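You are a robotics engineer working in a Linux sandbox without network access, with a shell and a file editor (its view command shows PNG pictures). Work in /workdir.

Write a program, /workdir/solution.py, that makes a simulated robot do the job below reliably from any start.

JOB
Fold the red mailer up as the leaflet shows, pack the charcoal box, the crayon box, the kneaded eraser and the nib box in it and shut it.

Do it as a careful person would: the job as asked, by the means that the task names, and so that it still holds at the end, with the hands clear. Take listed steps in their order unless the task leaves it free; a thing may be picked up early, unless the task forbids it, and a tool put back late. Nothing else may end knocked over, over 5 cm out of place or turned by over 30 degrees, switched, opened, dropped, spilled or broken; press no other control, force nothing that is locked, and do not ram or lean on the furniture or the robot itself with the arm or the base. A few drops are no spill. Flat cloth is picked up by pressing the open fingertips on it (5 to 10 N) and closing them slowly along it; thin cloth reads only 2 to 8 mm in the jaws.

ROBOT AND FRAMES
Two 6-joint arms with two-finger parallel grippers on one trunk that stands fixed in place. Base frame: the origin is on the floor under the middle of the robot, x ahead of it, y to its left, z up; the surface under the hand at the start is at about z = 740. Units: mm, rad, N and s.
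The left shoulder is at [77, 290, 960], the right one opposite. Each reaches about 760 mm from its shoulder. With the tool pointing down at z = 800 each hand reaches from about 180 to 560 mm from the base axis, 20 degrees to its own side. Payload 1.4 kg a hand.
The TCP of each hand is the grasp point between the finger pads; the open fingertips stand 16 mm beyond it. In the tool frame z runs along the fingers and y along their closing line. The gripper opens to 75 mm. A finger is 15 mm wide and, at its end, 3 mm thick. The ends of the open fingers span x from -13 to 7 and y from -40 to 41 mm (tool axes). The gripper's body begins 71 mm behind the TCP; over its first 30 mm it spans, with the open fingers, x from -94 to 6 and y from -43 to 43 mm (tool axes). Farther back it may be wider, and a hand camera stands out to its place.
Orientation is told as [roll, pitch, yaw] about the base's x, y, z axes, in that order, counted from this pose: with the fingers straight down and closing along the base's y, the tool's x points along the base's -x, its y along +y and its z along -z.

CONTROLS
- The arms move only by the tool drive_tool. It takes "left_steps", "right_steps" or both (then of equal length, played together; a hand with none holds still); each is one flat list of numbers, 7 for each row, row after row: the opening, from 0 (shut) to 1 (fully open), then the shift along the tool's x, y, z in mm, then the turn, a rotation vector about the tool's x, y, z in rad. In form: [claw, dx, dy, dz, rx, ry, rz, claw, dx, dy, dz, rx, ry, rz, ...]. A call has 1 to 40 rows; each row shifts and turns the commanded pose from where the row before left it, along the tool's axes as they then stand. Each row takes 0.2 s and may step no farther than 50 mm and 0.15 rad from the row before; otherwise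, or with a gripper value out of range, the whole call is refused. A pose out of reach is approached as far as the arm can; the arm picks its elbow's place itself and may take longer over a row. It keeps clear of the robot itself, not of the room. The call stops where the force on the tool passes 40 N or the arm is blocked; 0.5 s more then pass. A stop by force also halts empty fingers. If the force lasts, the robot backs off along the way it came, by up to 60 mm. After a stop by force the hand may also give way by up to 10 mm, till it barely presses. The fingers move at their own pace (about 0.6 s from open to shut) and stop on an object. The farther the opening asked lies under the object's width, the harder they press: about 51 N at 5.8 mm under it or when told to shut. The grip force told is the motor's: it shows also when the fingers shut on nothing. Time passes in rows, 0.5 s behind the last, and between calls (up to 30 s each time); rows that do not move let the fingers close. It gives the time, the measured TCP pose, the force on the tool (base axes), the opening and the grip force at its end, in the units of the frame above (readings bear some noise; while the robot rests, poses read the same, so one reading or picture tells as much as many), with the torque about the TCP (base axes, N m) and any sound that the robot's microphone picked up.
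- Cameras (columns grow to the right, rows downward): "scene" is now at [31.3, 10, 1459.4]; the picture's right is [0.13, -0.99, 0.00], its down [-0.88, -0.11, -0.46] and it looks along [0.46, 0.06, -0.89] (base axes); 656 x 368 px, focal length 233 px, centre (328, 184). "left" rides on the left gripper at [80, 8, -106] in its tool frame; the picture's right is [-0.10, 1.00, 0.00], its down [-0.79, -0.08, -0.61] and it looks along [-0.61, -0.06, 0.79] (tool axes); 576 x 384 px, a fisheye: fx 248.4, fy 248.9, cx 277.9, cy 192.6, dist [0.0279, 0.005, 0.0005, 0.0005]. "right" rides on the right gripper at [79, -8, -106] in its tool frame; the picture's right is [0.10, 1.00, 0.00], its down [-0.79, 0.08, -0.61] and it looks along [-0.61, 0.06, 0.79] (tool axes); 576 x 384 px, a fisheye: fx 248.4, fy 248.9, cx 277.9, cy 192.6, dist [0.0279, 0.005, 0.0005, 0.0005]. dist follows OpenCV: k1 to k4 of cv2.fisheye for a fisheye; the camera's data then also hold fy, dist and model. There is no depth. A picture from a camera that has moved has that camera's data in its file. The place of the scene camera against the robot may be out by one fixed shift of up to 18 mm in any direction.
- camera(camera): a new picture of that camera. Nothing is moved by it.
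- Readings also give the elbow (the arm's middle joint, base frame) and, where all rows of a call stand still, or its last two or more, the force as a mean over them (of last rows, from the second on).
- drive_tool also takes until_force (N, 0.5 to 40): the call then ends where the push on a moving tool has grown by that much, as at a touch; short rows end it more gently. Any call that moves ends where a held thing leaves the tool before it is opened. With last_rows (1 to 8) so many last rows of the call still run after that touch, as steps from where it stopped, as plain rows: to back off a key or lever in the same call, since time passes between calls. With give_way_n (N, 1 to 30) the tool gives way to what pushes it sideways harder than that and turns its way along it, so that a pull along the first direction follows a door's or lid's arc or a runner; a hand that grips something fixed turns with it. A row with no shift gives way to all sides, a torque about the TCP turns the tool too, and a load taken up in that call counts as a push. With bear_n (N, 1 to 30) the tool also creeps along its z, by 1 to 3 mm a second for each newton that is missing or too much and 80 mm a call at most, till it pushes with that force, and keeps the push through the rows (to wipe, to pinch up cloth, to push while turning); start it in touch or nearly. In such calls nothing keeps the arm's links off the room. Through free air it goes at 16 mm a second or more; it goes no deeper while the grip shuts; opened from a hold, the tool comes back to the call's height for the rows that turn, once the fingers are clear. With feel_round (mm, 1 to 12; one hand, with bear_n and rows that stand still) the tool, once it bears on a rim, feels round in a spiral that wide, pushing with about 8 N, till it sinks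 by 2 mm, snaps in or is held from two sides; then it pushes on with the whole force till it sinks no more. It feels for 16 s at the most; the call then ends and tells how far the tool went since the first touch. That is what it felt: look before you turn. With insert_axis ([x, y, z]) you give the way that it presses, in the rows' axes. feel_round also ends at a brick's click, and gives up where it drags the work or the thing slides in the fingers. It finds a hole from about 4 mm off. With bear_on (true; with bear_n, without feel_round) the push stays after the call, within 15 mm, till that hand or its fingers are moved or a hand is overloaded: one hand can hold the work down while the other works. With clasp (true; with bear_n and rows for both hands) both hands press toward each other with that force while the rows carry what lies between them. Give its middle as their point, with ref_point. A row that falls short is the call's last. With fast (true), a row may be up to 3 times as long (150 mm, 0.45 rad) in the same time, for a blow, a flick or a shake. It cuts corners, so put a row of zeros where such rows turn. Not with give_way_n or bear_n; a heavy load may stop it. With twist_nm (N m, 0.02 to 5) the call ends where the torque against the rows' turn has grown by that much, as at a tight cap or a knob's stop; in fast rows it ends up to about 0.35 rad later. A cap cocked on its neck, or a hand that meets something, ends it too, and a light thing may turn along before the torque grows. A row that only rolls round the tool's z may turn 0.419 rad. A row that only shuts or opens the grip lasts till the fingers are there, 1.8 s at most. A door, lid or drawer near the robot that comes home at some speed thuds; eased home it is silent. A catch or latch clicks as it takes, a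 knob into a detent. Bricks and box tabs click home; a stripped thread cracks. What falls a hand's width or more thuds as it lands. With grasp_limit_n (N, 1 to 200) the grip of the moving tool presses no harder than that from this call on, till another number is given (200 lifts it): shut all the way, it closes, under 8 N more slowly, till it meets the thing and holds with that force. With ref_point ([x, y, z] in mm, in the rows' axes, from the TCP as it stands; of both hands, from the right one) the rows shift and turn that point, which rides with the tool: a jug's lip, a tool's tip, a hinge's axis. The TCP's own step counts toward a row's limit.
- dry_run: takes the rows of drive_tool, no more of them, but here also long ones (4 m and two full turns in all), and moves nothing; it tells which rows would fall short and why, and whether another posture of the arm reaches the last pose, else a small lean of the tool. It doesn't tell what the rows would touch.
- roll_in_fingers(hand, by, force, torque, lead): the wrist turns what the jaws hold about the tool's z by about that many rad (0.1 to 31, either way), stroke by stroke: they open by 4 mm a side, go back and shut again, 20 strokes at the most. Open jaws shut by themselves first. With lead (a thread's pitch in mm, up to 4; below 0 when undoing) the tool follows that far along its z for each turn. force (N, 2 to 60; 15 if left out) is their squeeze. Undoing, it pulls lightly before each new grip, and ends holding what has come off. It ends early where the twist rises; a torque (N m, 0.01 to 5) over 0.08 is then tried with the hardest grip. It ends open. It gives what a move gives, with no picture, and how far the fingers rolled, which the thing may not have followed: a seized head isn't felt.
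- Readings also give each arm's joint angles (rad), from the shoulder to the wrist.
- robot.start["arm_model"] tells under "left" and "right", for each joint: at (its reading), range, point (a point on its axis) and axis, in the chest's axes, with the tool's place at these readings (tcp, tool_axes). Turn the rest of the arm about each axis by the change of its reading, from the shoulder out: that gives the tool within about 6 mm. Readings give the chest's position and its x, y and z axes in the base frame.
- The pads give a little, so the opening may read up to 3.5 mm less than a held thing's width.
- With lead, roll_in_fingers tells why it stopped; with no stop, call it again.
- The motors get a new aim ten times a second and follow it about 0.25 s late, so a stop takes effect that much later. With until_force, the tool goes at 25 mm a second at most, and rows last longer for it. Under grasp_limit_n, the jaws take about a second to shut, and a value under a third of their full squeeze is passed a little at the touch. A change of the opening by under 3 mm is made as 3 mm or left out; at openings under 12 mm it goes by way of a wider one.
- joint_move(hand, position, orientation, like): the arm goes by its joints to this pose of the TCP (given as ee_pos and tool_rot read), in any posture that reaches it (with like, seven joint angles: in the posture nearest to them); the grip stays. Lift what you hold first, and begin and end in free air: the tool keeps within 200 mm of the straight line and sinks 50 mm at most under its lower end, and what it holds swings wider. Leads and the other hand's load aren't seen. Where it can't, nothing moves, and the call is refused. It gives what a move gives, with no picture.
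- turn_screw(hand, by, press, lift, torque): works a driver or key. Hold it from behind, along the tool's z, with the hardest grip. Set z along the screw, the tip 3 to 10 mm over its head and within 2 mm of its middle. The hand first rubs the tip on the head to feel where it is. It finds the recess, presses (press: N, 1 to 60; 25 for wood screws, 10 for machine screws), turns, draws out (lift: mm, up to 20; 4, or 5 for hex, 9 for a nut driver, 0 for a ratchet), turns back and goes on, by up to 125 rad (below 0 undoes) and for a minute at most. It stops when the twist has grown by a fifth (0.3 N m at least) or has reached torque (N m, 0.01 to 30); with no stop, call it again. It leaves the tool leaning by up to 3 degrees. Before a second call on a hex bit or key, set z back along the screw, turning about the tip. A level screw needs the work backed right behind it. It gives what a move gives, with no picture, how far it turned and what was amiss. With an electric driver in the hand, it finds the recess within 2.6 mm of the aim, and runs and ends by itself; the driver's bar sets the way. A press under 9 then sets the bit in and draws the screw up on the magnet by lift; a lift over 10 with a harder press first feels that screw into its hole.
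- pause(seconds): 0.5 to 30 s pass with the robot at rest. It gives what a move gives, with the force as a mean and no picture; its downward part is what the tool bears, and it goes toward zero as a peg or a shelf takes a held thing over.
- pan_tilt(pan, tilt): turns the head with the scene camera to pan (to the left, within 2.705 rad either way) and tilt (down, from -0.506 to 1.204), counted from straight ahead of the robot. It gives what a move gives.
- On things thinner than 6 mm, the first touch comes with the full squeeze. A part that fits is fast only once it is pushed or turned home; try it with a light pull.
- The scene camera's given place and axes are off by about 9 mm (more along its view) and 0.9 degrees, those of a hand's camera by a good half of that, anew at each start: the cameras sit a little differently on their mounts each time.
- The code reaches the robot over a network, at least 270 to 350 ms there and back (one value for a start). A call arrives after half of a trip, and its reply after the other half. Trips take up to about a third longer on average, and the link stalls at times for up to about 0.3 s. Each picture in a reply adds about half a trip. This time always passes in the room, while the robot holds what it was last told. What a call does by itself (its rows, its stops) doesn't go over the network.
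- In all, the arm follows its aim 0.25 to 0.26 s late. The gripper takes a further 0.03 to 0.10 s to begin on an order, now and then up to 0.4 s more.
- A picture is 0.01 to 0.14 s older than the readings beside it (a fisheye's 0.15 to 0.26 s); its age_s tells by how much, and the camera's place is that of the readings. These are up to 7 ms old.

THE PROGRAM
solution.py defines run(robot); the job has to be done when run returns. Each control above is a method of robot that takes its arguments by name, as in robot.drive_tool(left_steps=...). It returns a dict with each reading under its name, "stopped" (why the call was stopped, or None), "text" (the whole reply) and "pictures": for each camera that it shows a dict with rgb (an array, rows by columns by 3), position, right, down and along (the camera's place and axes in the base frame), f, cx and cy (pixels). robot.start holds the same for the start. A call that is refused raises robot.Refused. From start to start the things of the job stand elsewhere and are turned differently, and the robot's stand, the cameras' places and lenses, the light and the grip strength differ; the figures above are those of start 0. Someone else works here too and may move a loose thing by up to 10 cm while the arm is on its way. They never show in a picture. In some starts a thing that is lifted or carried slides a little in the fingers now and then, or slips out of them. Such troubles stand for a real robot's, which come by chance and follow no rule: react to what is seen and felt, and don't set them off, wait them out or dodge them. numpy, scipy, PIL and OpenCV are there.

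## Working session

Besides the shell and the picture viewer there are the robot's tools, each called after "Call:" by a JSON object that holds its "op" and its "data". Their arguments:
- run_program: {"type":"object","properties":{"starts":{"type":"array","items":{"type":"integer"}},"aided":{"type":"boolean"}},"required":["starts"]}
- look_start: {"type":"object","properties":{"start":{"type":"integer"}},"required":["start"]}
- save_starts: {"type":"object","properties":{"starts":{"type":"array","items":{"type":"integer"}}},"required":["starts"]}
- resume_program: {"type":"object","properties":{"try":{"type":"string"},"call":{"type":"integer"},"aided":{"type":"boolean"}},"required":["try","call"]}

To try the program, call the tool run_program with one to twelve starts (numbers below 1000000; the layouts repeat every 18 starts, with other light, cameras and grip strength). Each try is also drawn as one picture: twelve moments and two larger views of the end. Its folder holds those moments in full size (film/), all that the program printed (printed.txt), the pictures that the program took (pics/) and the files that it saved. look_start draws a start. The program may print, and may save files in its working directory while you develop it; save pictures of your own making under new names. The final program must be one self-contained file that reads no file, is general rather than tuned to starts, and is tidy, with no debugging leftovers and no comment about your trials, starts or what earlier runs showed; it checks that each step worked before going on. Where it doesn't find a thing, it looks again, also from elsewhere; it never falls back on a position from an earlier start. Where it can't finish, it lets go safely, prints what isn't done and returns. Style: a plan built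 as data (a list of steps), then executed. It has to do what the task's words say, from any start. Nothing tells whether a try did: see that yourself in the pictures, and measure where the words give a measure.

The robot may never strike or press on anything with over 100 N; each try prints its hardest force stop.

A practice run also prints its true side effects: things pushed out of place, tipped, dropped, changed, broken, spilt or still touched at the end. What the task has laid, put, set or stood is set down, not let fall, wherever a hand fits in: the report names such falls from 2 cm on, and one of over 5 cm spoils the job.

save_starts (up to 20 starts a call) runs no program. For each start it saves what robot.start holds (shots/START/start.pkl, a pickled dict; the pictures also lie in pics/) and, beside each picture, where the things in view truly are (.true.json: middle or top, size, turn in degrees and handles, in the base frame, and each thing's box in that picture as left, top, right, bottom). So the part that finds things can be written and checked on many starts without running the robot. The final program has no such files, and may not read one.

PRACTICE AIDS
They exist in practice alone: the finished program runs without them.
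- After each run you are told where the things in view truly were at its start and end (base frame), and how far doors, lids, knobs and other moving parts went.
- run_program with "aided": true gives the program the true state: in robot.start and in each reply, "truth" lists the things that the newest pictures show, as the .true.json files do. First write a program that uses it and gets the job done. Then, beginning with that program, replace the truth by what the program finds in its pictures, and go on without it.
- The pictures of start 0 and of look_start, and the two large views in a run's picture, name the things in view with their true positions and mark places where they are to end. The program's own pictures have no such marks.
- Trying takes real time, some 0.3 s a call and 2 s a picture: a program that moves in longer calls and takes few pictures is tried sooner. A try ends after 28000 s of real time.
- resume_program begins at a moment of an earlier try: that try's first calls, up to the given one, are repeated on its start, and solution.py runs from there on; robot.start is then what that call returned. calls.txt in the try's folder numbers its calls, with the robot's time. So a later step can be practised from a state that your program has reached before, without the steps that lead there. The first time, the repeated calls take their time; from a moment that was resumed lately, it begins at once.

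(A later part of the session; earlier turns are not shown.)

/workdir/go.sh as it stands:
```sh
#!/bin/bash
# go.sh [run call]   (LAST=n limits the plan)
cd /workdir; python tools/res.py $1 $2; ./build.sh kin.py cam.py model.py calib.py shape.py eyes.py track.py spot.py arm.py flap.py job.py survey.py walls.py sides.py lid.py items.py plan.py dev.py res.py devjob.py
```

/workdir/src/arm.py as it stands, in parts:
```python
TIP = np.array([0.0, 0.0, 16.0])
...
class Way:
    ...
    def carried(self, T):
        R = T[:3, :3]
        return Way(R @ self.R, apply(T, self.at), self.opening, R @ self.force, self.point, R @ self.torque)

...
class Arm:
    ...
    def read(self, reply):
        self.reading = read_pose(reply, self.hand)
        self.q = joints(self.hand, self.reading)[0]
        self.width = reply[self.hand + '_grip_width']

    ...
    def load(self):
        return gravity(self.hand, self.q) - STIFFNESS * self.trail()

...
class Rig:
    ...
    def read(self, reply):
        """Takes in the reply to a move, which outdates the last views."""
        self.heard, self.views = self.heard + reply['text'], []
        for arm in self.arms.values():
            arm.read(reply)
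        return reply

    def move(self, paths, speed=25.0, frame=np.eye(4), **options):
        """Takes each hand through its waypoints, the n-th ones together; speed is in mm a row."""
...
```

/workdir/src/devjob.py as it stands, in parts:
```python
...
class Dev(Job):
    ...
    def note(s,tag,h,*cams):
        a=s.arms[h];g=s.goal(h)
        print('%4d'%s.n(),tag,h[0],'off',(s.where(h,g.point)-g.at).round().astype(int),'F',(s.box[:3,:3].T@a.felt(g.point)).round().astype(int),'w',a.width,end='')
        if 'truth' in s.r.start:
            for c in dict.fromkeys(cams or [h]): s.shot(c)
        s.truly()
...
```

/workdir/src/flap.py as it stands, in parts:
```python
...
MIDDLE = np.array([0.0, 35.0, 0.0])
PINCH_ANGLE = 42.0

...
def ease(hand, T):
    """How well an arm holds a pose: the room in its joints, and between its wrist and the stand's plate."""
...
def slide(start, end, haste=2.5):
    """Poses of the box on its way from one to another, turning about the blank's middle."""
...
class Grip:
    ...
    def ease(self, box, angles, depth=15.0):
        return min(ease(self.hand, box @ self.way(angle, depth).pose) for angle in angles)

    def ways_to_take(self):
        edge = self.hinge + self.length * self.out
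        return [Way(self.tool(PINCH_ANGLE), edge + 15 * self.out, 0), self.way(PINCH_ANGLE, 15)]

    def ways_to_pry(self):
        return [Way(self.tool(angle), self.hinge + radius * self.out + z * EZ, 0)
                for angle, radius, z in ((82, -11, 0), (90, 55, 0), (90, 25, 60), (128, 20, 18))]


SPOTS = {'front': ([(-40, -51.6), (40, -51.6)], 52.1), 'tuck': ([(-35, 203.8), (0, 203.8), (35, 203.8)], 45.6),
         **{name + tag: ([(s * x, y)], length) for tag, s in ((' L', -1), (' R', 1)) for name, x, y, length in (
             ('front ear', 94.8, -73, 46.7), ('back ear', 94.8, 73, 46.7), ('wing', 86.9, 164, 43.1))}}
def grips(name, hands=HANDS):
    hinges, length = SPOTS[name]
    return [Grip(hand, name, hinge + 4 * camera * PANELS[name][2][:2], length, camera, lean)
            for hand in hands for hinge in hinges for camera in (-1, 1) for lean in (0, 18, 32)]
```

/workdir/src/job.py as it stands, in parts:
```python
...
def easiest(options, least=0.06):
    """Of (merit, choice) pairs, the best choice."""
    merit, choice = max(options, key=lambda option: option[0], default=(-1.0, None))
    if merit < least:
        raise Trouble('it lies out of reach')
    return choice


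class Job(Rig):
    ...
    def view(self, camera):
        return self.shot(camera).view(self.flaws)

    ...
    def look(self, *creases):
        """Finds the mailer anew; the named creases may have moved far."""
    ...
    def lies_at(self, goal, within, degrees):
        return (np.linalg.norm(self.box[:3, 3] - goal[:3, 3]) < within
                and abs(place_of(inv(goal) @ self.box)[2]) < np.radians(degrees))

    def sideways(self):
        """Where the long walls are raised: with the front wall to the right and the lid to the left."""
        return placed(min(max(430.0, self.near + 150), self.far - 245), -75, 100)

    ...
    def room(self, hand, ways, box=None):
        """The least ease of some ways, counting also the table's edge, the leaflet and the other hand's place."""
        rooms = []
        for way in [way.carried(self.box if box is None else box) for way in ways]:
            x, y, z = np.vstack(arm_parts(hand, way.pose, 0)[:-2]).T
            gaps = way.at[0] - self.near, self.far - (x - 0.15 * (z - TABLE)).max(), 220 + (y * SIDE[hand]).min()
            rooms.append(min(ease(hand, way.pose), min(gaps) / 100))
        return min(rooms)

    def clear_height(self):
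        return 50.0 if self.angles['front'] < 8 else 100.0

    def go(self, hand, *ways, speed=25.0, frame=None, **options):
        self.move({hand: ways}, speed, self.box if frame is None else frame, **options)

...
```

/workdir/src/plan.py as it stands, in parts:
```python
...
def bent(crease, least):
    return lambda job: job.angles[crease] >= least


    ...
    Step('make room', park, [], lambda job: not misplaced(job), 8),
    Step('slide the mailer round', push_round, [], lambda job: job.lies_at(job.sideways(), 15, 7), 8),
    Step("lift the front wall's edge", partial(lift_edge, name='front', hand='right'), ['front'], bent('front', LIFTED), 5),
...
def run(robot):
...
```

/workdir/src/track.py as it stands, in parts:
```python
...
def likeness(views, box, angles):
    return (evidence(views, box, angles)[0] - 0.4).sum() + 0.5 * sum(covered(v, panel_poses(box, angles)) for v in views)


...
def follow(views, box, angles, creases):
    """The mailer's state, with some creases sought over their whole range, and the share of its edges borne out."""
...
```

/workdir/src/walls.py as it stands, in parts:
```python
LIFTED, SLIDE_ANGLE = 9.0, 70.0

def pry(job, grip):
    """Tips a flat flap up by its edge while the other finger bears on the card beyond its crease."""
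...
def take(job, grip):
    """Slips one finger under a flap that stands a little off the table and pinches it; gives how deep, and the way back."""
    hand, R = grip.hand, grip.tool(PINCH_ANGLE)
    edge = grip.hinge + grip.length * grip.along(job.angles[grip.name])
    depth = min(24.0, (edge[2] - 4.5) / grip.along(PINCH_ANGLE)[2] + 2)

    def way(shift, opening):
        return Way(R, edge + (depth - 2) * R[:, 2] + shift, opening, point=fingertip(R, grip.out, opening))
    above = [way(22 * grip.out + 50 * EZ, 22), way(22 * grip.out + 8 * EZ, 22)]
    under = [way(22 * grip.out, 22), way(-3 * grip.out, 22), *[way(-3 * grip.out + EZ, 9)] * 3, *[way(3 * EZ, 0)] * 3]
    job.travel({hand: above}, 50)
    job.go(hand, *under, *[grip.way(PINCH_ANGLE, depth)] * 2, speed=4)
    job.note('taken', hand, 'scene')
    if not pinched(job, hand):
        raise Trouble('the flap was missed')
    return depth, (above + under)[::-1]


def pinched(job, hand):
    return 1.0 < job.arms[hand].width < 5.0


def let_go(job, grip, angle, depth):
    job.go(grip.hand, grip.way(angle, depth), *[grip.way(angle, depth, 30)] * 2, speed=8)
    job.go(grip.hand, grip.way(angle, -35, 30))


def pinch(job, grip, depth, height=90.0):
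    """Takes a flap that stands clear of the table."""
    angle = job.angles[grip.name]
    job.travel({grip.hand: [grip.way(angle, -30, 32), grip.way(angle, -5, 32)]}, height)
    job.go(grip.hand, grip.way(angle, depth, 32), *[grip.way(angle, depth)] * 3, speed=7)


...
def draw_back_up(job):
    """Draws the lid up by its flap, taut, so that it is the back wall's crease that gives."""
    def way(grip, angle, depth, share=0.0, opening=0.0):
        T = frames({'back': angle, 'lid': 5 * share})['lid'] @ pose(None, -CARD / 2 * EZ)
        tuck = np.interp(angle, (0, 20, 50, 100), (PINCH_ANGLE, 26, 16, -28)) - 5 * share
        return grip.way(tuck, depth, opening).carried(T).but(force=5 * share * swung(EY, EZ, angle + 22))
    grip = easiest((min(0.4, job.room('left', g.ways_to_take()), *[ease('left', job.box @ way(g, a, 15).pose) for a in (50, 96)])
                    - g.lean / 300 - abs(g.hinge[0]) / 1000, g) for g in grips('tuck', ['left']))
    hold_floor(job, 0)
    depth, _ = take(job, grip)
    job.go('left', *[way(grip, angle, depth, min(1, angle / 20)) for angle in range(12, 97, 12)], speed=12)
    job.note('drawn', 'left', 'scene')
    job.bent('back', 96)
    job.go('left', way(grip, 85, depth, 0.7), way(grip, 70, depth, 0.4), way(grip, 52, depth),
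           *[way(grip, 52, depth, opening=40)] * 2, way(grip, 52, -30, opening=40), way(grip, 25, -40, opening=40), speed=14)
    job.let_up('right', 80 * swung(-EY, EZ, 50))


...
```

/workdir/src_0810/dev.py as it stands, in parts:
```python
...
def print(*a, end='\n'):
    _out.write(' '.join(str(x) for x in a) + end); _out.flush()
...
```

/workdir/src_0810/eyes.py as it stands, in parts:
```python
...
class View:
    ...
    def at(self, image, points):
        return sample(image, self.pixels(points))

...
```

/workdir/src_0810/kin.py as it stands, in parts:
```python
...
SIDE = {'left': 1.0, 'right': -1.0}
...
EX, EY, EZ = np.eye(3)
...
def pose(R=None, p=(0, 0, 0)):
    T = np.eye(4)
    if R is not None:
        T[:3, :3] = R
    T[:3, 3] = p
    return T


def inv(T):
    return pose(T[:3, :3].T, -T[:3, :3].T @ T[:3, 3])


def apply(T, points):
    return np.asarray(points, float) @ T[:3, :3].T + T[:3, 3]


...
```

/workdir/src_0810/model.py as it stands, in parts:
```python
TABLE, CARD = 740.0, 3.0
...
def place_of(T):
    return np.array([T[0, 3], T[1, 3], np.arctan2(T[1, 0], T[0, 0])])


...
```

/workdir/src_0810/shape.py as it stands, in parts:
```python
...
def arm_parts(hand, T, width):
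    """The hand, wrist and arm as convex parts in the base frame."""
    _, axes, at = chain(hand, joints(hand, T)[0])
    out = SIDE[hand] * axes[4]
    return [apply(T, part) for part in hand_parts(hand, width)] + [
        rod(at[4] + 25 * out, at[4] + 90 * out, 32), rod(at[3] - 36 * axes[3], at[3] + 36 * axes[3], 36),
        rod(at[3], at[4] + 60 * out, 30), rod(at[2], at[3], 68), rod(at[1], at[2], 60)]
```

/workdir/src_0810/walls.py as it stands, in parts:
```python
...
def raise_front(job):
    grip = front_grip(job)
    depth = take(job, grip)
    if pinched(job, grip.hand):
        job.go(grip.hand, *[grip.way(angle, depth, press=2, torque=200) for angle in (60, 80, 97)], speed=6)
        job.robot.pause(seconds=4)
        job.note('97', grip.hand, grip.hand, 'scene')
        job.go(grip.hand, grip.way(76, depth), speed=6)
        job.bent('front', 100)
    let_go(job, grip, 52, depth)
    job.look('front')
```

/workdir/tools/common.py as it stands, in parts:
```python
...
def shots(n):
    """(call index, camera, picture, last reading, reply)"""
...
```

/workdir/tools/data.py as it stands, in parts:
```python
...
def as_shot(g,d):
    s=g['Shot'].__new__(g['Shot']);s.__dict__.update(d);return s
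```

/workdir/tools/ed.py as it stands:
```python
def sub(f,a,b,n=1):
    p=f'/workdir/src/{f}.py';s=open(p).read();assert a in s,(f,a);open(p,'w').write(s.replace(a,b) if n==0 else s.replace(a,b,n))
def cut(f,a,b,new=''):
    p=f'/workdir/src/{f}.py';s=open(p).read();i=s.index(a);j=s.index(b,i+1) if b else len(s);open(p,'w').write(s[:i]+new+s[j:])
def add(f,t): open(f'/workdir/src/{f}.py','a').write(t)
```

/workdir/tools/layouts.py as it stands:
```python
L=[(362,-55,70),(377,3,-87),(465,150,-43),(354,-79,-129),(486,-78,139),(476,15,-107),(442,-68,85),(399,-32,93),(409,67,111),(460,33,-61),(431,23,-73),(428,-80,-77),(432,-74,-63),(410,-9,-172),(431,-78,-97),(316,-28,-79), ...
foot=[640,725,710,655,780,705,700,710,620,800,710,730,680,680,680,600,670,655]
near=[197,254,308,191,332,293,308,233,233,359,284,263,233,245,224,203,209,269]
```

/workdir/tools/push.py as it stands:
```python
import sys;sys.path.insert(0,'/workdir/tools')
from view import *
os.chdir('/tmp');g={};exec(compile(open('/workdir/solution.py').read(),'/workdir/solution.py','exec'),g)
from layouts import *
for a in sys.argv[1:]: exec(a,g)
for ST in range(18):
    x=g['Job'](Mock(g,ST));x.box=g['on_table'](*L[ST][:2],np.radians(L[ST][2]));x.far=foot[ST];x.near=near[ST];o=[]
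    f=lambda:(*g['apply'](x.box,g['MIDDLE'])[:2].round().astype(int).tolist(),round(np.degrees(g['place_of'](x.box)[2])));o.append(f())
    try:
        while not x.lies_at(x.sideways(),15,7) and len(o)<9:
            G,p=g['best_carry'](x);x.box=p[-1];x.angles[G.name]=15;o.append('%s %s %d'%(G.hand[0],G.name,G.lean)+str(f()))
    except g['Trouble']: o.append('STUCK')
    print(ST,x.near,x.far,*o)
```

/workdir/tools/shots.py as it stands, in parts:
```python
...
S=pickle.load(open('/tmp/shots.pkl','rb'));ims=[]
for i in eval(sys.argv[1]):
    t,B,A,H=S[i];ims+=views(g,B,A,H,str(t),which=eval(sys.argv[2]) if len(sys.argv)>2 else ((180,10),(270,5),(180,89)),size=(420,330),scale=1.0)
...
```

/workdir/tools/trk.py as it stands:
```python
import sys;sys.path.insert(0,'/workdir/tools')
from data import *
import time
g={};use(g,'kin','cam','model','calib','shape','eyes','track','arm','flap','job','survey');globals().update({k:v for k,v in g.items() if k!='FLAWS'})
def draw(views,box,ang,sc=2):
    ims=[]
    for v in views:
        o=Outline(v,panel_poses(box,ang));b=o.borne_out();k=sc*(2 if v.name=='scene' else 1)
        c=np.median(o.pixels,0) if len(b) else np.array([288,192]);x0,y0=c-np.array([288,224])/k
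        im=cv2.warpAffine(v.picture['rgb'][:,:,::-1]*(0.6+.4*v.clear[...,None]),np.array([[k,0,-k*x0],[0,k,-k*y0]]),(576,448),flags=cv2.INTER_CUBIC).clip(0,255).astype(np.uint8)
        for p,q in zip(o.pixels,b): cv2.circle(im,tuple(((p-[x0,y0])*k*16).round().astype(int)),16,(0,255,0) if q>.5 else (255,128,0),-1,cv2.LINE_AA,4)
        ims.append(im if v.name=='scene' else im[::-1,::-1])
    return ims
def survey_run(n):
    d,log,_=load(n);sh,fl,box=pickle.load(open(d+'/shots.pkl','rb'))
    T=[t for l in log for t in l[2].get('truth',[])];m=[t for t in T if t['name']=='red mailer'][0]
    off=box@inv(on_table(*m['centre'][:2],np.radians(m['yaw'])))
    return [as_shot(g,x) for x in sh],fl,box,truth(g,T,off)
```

```bash
cd /workdir && python - <<'EOF'
import sys;sys.path.insert(0,'/workdir/tools')
from ed import *
sub('walls','def pinched','''def carries(job, poses):
    """The cheapest way to slide the flat blank through poses, flap by flap: its merit, first grip and first stretch."""
    best = [(0.0, None)] * (len(poses) - 1) + [(100.0, None)]
    for i, name in product(range(len(poses) - 2, -1, -1), SPOTS):
        lifted = job.angles[name] >= LIFTED
        for grip in grips(name):
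            least = min(0.4, job.room(grip.hand, grip.ways_to_take() + grip.ways_to_pry() * (not lifted), poses[i]))
            for j in range(i + 1, len(poses)):
                least = least > 0.03 and min(least, job.room(grip.hand, grip.ways_to_slide(), poses[j]))
                if least < 0.03:
                    break
                cost = (1 if lifted or name in ('front', 'tuck') else 2) + (0.25 / least) ** 2 + grip.lean / 300
                best[i] = max(best[i], (best[j][0] - cost, (grip, poses[i + 1:j + 1])), key=lambda plan: plan[0])
    return best[0]


def best_carry(job):
    goal = job.sideways()
    nearer = pose(None, -50 * EX) @ goal
    routes = slide(job.box, goal), slide(job.box, goal, 1.0), slide(job.box, nearer) + slide(nearer, goal)
    return easiest(carries(job, [job.box] + route) for route in routes)


def slide_round(job):
    """Lifts a flap of the flat blank, or, with that done, slides the blank by it as far as is best."""
    grip, path = best_carry(job)
    if job.angles[grip.name] < LIFTED:
        pry(job, grip)
    else:
        depth = take(job, grip)
        held = grip.way(SLIDE_ANGLE, depth, press=1, torque=100)
        job.move({grip.hand: [held.carried(box) for box in [job.box] + path]}, 14)
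        job.box = path[-1]
        job.note('slid', grip.hand, 'scene')
        job.bent(grip.name, SLIDE_ANGLE)
        let_go(job, grip, SLIDE_ANGLE - 8, depth, 52)
    job.look(grip.name)


def pinched''')
sub('walls',"    return depth, (above + under)[::-1]","    return depth")
sub('walls',"; gives how deep, and the way back","; tells how deep")
sub('walls',"depth, _ = take","depth = take",0)
cut('walls',"def let_go","def pinch(","""def let_go(job, grip, angle, depth, opening=30.0):
    job.go(grip.hand, grip.way(angle, depth), *[grip.way(angle, depth, opening)] * 2, speed=8)
    job.go(grip.hand, grip.way(angle, -35, opening))


""")
sub('walls',"LIFTED, SLIDE_ANGLE = 9.0, 70.0","LIFTED = 9.0")
sub('flap',"PINCH_ANGLE = 42.0","PINCH_ANGLE, SLIDE_ANGLE = 42.0, 70.0")
sub('flap',"    def ways_to_pry","""    def ways_to_slide(self):
        return [self.way(SLIDE_ANGLE, 20), self.way(SLIDE_ANGLE - 8, -35)]

    def ways_to_pry""")
cut('job',"        rooms = []","    def clear_height",'''        least = np.inf
        for way in ways:
            T = (self.box if box is None else box) @ way.pose
            least = min(least, ease(hand, T))
            if least < 0:
                break
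            x, y, z = np.vstack(arm_parts(hand, T, 0)[:-2]).T
            edge = apply(T, TIP)[0] - self.near if way.at[2] < 10 else np.inf
            least = min(least, min(edge, self.far - (x - 0.15 * (z - TABLE)).max(), 220 + (y * SIDE[hand]).min()) / 100)
        return least

''')
sub('plan',"push_round, [], lambda job: job.lies_at(job.sideways(), 15, 7), 8","slide_round, list(SPOTS), lambda job: job.lies_at(job.sideways(), 15, 7), 16")
s=open('/workdir/tools/push.py').read()
s=s.replace("G,p=g['best_carry'](x);","G,p=g['best_carry'](x);o.append('[%.2f]'%min(x.room(G.hand,G.ways_to_take()+G.ways_to_pry()*(x.angles[G.name]<9)),*[x.room(G.hand,G.ways_to_slide(),b) for b in p]));").replace("for a in sys.argv[1:]: exec(a,g)","").replace("range(18)","eval(sys.argv[1])")
open('/workdir/tools/push.py','w').write(s)
EOF
./go.sh; time (python tools/push.py "range(9)" > /tmp/a.txt & python tools/push.py "range(9,18)" > /tmp/b.txt; wait); cat /tmp/a.txt /tmp/b.txt
```

```text
0 197 640 (329, -43, 70) [0.36] r front ear L 18(395, -75, 37) [0.45] r front 32(395, -75, 10)
1 254 725 (412, 5, -87) [0.19] l back ear L 18(422, -41, -32) [0.35] l tuck 32(430, -75, 10)
2 308 710 (489, 176, -43) [0.44] l front 18(485, 148, -37) [0.36] r front 0(458, -75, 10)
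3 191 655 (381, -101, -129) [0.31] r wing R 18(370, -87, -100) [0.25] r back ear R 32(360, -75, -34) [0.48] l tuck 32(410, -75, 10)
4 332 780 (463, -104, 139) [0.13] r front ear R 32(465, -101, 125) [0.51] l front ear R 32(444, -85, 96) [0.40] r front ear L 32(482, -75, 24) [0.43] r front 32(482, -75, 10)
5 293 705 (509, 5, -107) [0.59] l front ear L 18(473, -20, -92) [0.32] r front ear R 32(393, -75, -34) [0.45] l tuck 32(443, -75, 10)
6 308 700 (407, -65, 85) [0.44] r front ear L 32(455, -75, 24) [0.57] r front 32(455, -75, 10)
7 233 710 (364, -34, 93) [0.35] r back ear L 0(430, -75, 31) [0.46] r front 32(430, -75, 10)
8 233 620 (376, 54, 111) [0.18] r front ear L 32(375, -75, 32) [0.41] r front 18(375, -75, 10)
9 359 800 (491, 50, -61) [0.13] l back ear L 32(509, -75, -33) [0.41] l back ear L 18(509, -75, 10)
10 284 710 (464, 33, -73) [0.42] r front ear R 32(384, -75, -32) [0.45] l tuck 32(434, -75, 10)
11 263 730 (462, -72, -77) [0.31] r front ear R 32(380, -75, -26) [0.46] l tuck 18(430, -75, 10)
12 233 680 (463, -58, -63) [0.32] r front ear R 32(380, -75, -26) [0.45] l tuck 18(430, -75, 10)
13 245 680 (415, -44, -172) [0.37] r tuck 0(411, -47, -179) [0.24] l front 32(384, -71, 121) [0.16] r front ear L 32(430, -75, 25) [0.55] l tuck 0(430, -75, 10)
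14 224 680 (466, -82, -97) [0.29] r front ear R 18(380, -75, -33) [0.42] l tuck 32(430, -75, 10)
15 203 600 (350, -21, -79) [0.40] r back ear R 32(305, -75, -27) [0.36] l tuck 18(355, -75, 10)
16 209 670 (361, -51, -67) [0.22] r back ear R 32(384, -60, -39) [0.29] l tuck 32(425, -75, 10)
17 269 655 (498, 128, -80) [0.25] r front ear R 32(360, -75, -32) [0.48] l tuck 32(410, -75, 10)
real	2m37.863s
user	5m0.763s
sys	0m0.172s
```

```bash
cd /workdir && cat tools/data.py | head -30; cat > tools/looks.py <<'EOF'
import sys;sys.path.insert(0,'/workdir/tools')
from trk import *
def looks(run):
    r,s=run.split('/');d=glob.glob('/workdir/runs/%03d_start%s'%(int(r),s))[0];shots,L,fl,off=pickle.load(open(d+'/shots.pkl','rb'))
    S=dict(shots)
    return {n:((lambda n=n:[as_shot(g,S[k]).view(fl) for k in range(max(k for k in S if k<=n and S[k]['name']=='scene'),n+1)]),before,cr,box,ang,true) for n,nv,before,cr,box,ang,true in L if n in S}
EOF
python - <<'EOF'
import sys;sys.path.insert(0,'/workdir/tools')
from looks import *
V,(b0,a0),cr,box,ang,true=looks('78/13')[170];V=V()
print(cr,{k:round(v) for k,v in a0.items() if v},true)
q,b,a=follow(V,b0,a0,cr);print(q,place_of(inv(b0)@b),{k:round(v) for k,v in a.items() if abs(v)>1})
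q2,b2,a2=follow(V,b0,a0,());print(q2,place_of(inv(b0)@b2),{k:round(v) for k,v in a2.items() if abs(v)>1})
print([(x,round(likeness(V,b0,{**a0,'back':x}))) for x in range(0,70,3)])
cv2.imwrite('/workdir/pics/t.png',np.hstack(draw(V,b2,a2)))
EOF
```

```text
from common import *
import types
def old_shots(g,n):
    """list of (index, Shot, truth dict) of an aided start-1 run"""
    d,log,notes=load(n);S=shots(n);st=pickle.load(open(d+'/states.pkl','rb')) if os.path.exists(d+'/states.pkl') else {}
    keys=sorted(st); 
    moves=[i for i,l in enumerate(log) if l[0]=='drive_tool']
    first=0
    for f in range(0,500 if st else 0):
        if all(f+m in st for m in moves[-1:]) and sum(f+m in st for m in moves)>=.8*len(moves) and max(st)<=f+len(log)-1 and min(st)>=f: first=f;break
    out=[]
    for i,c,p,last,r in S:
        if i==0: continue
        k=[x for x in keys if x<=first+i]
        s=pickle.loads(st[k[-1] if k else keys[0]]) if st else {'arms':{h:{'hand':h,'command':g['read_pose'](last,h)} for h in ('left','right')}};arms={}
        for h in ('left','right'):
            a=g['Arm'].__new__(g['Arm']);a.__dict__.update(s['arms'][h]);a.read(last);a.mount=MOUNT[h];arms[h]=a
            if np.abs(a.trail()).max()>.4: a.command=a.reading
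        out.append((first+i,g['Shot'](c,p,arms),truth(g,r['truth'],OFF(g)),s))
    return out
SHORT={'front wall':'front','back wall':'back','lid':'lid','lid tuck flap':'tuck','tuck flap':'tuck'}
for _t,_n in (('L','left'),('R','right')):
    SHORT.update({_n+' '+k:v+' '+_t for k,v in {'front ear':'front ear','back ear':'back ear','outer wall':'outer','wall top':'top','inner wall':'inner','lid wing':'wing'}.items()})
def truth(g,T,off):
    o={'ang':{},'things':{}}
    for t in T:
        if t['name']=='red mailer': o['box']=off@g['on_table'](*t['centre'][:2],np.radians(t['yaw']));o['tilt']=t['tilt']
        elif 'now' in t: o['ang'][SHORT.get(t['name'][11:],t['name'][11:])]=t['now']
        elif 'centre' in t and 'yaw' in t: o['things'][t['name']]=off@g['on_table'](*t['centre'][:2],np.radians(t['yaw']))@g['pose'](None,(0,0,t['centre'][2]-748))
    return oTraceback (most recent call last):
  File "<stdin>", line 3, in <module>
  File "/workdir/tools/looks.py", line 6, in <lambda>
    return {n:((lambda n=n:[as_shot(g,S[k]).view(fl) for k in range(max(k for k in S if k<=n and S[k]['name']=='scene'),n+1)]),before,cr,box,ang,true) for n,nv,before,cr,box,ang,true in L if n in S}
                            ~~~~~~~~~~~~~~~~~~~~^^^^
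  File "/workdir/src/eyes.py", line 95, in view
    view = View(self.name, with_lens(self.picture, own[30:]) if self.name in HANDS else self.picture, self.camera(own))
  File "/workdir/src/eyes.py", line 27, in __init__
    r, g, b = cv2.split(self.rgb)
    ^^^^^^^
ValueError: not enough values to unpack (expected 3, got 1)
```

View /workdir/pics/t.png

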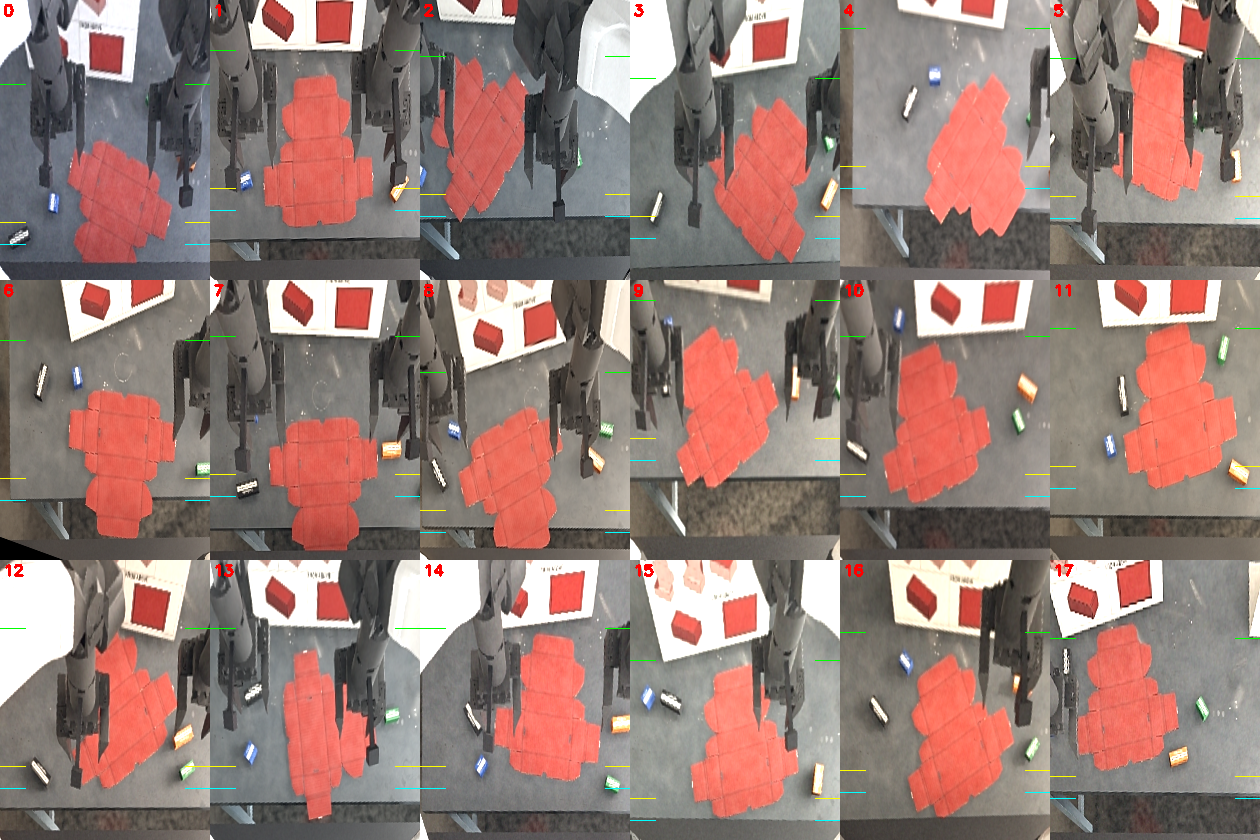

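```bash
cd /workdir && ls && wc -l src/*.py && cat tools/looks.py && cat go.sh
```

```text
build.sh
geo0.py
go.sh
out.sh
pics
runs
shots
solution.py
src
src_0733
src_0810
start0
tools
   166 src/arm.py
     2 src/cal1.py
    30 src/calib.py
    32 src/cam.py
    37 src/dev.py
    66 src/devjob.py
    60 src/devjob_old.py
    47 src/exp1.py
    42 src/exp2.py
    63 src/exp3.py
    99 src/eyes.py
    88 src/flap.py
   149 src/items.py
   126 src/job.py
   105 src/kin.py
   119 src/lid.py
    43 src/m1.py
    56 src/m2.py
    13 src/m3.py
    10 src/m4.py
    11 src/m5.py
     2 src/m6.py
    11 src/m7.py
    15 src/m8.py
    97 src/model.py
    76 src/plan.py
     3 src/res.py
    30 src/shape.py
   181 src/sides.py
    46 src/spot.py
   145 src/survey.py
   156 src/track.py
   162 src/walls.py
  2288 total
import sys;sys.path.insert(0,'/workdir/tools')
from trk import *
def looks(run):
    r,s=run.split('/');d=glob.glob('/workdir/runs/%03d_start%s'%(int(r),s))[0];shots,L,fl,off=pickle.load(open(d+'/shots.pkl','rb'))
    S=dict(shots)
    return {n:((lambda n=n:[as_shot(g,S[k]).view(fl) for k in range(max(k for k in S if k<=n and S[k]['name']=='scene'),n+1)]),before,cr,box,ang,true) for n,nv,before,cr,box,ang,true in L if n in S}
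#!/bin/bash
# go.sh [run call]   (LAST=n limits the plan)
cd /workdir; python tools/res.py $1 $2; ./build.sh kin.py cam.py model.py calib.py shape.py eyes.py track.py spot.py arm.py flap.py job.py survey.py walls.py sides.py lid.py items.py plan.py dev.py res.py devjob.py
```

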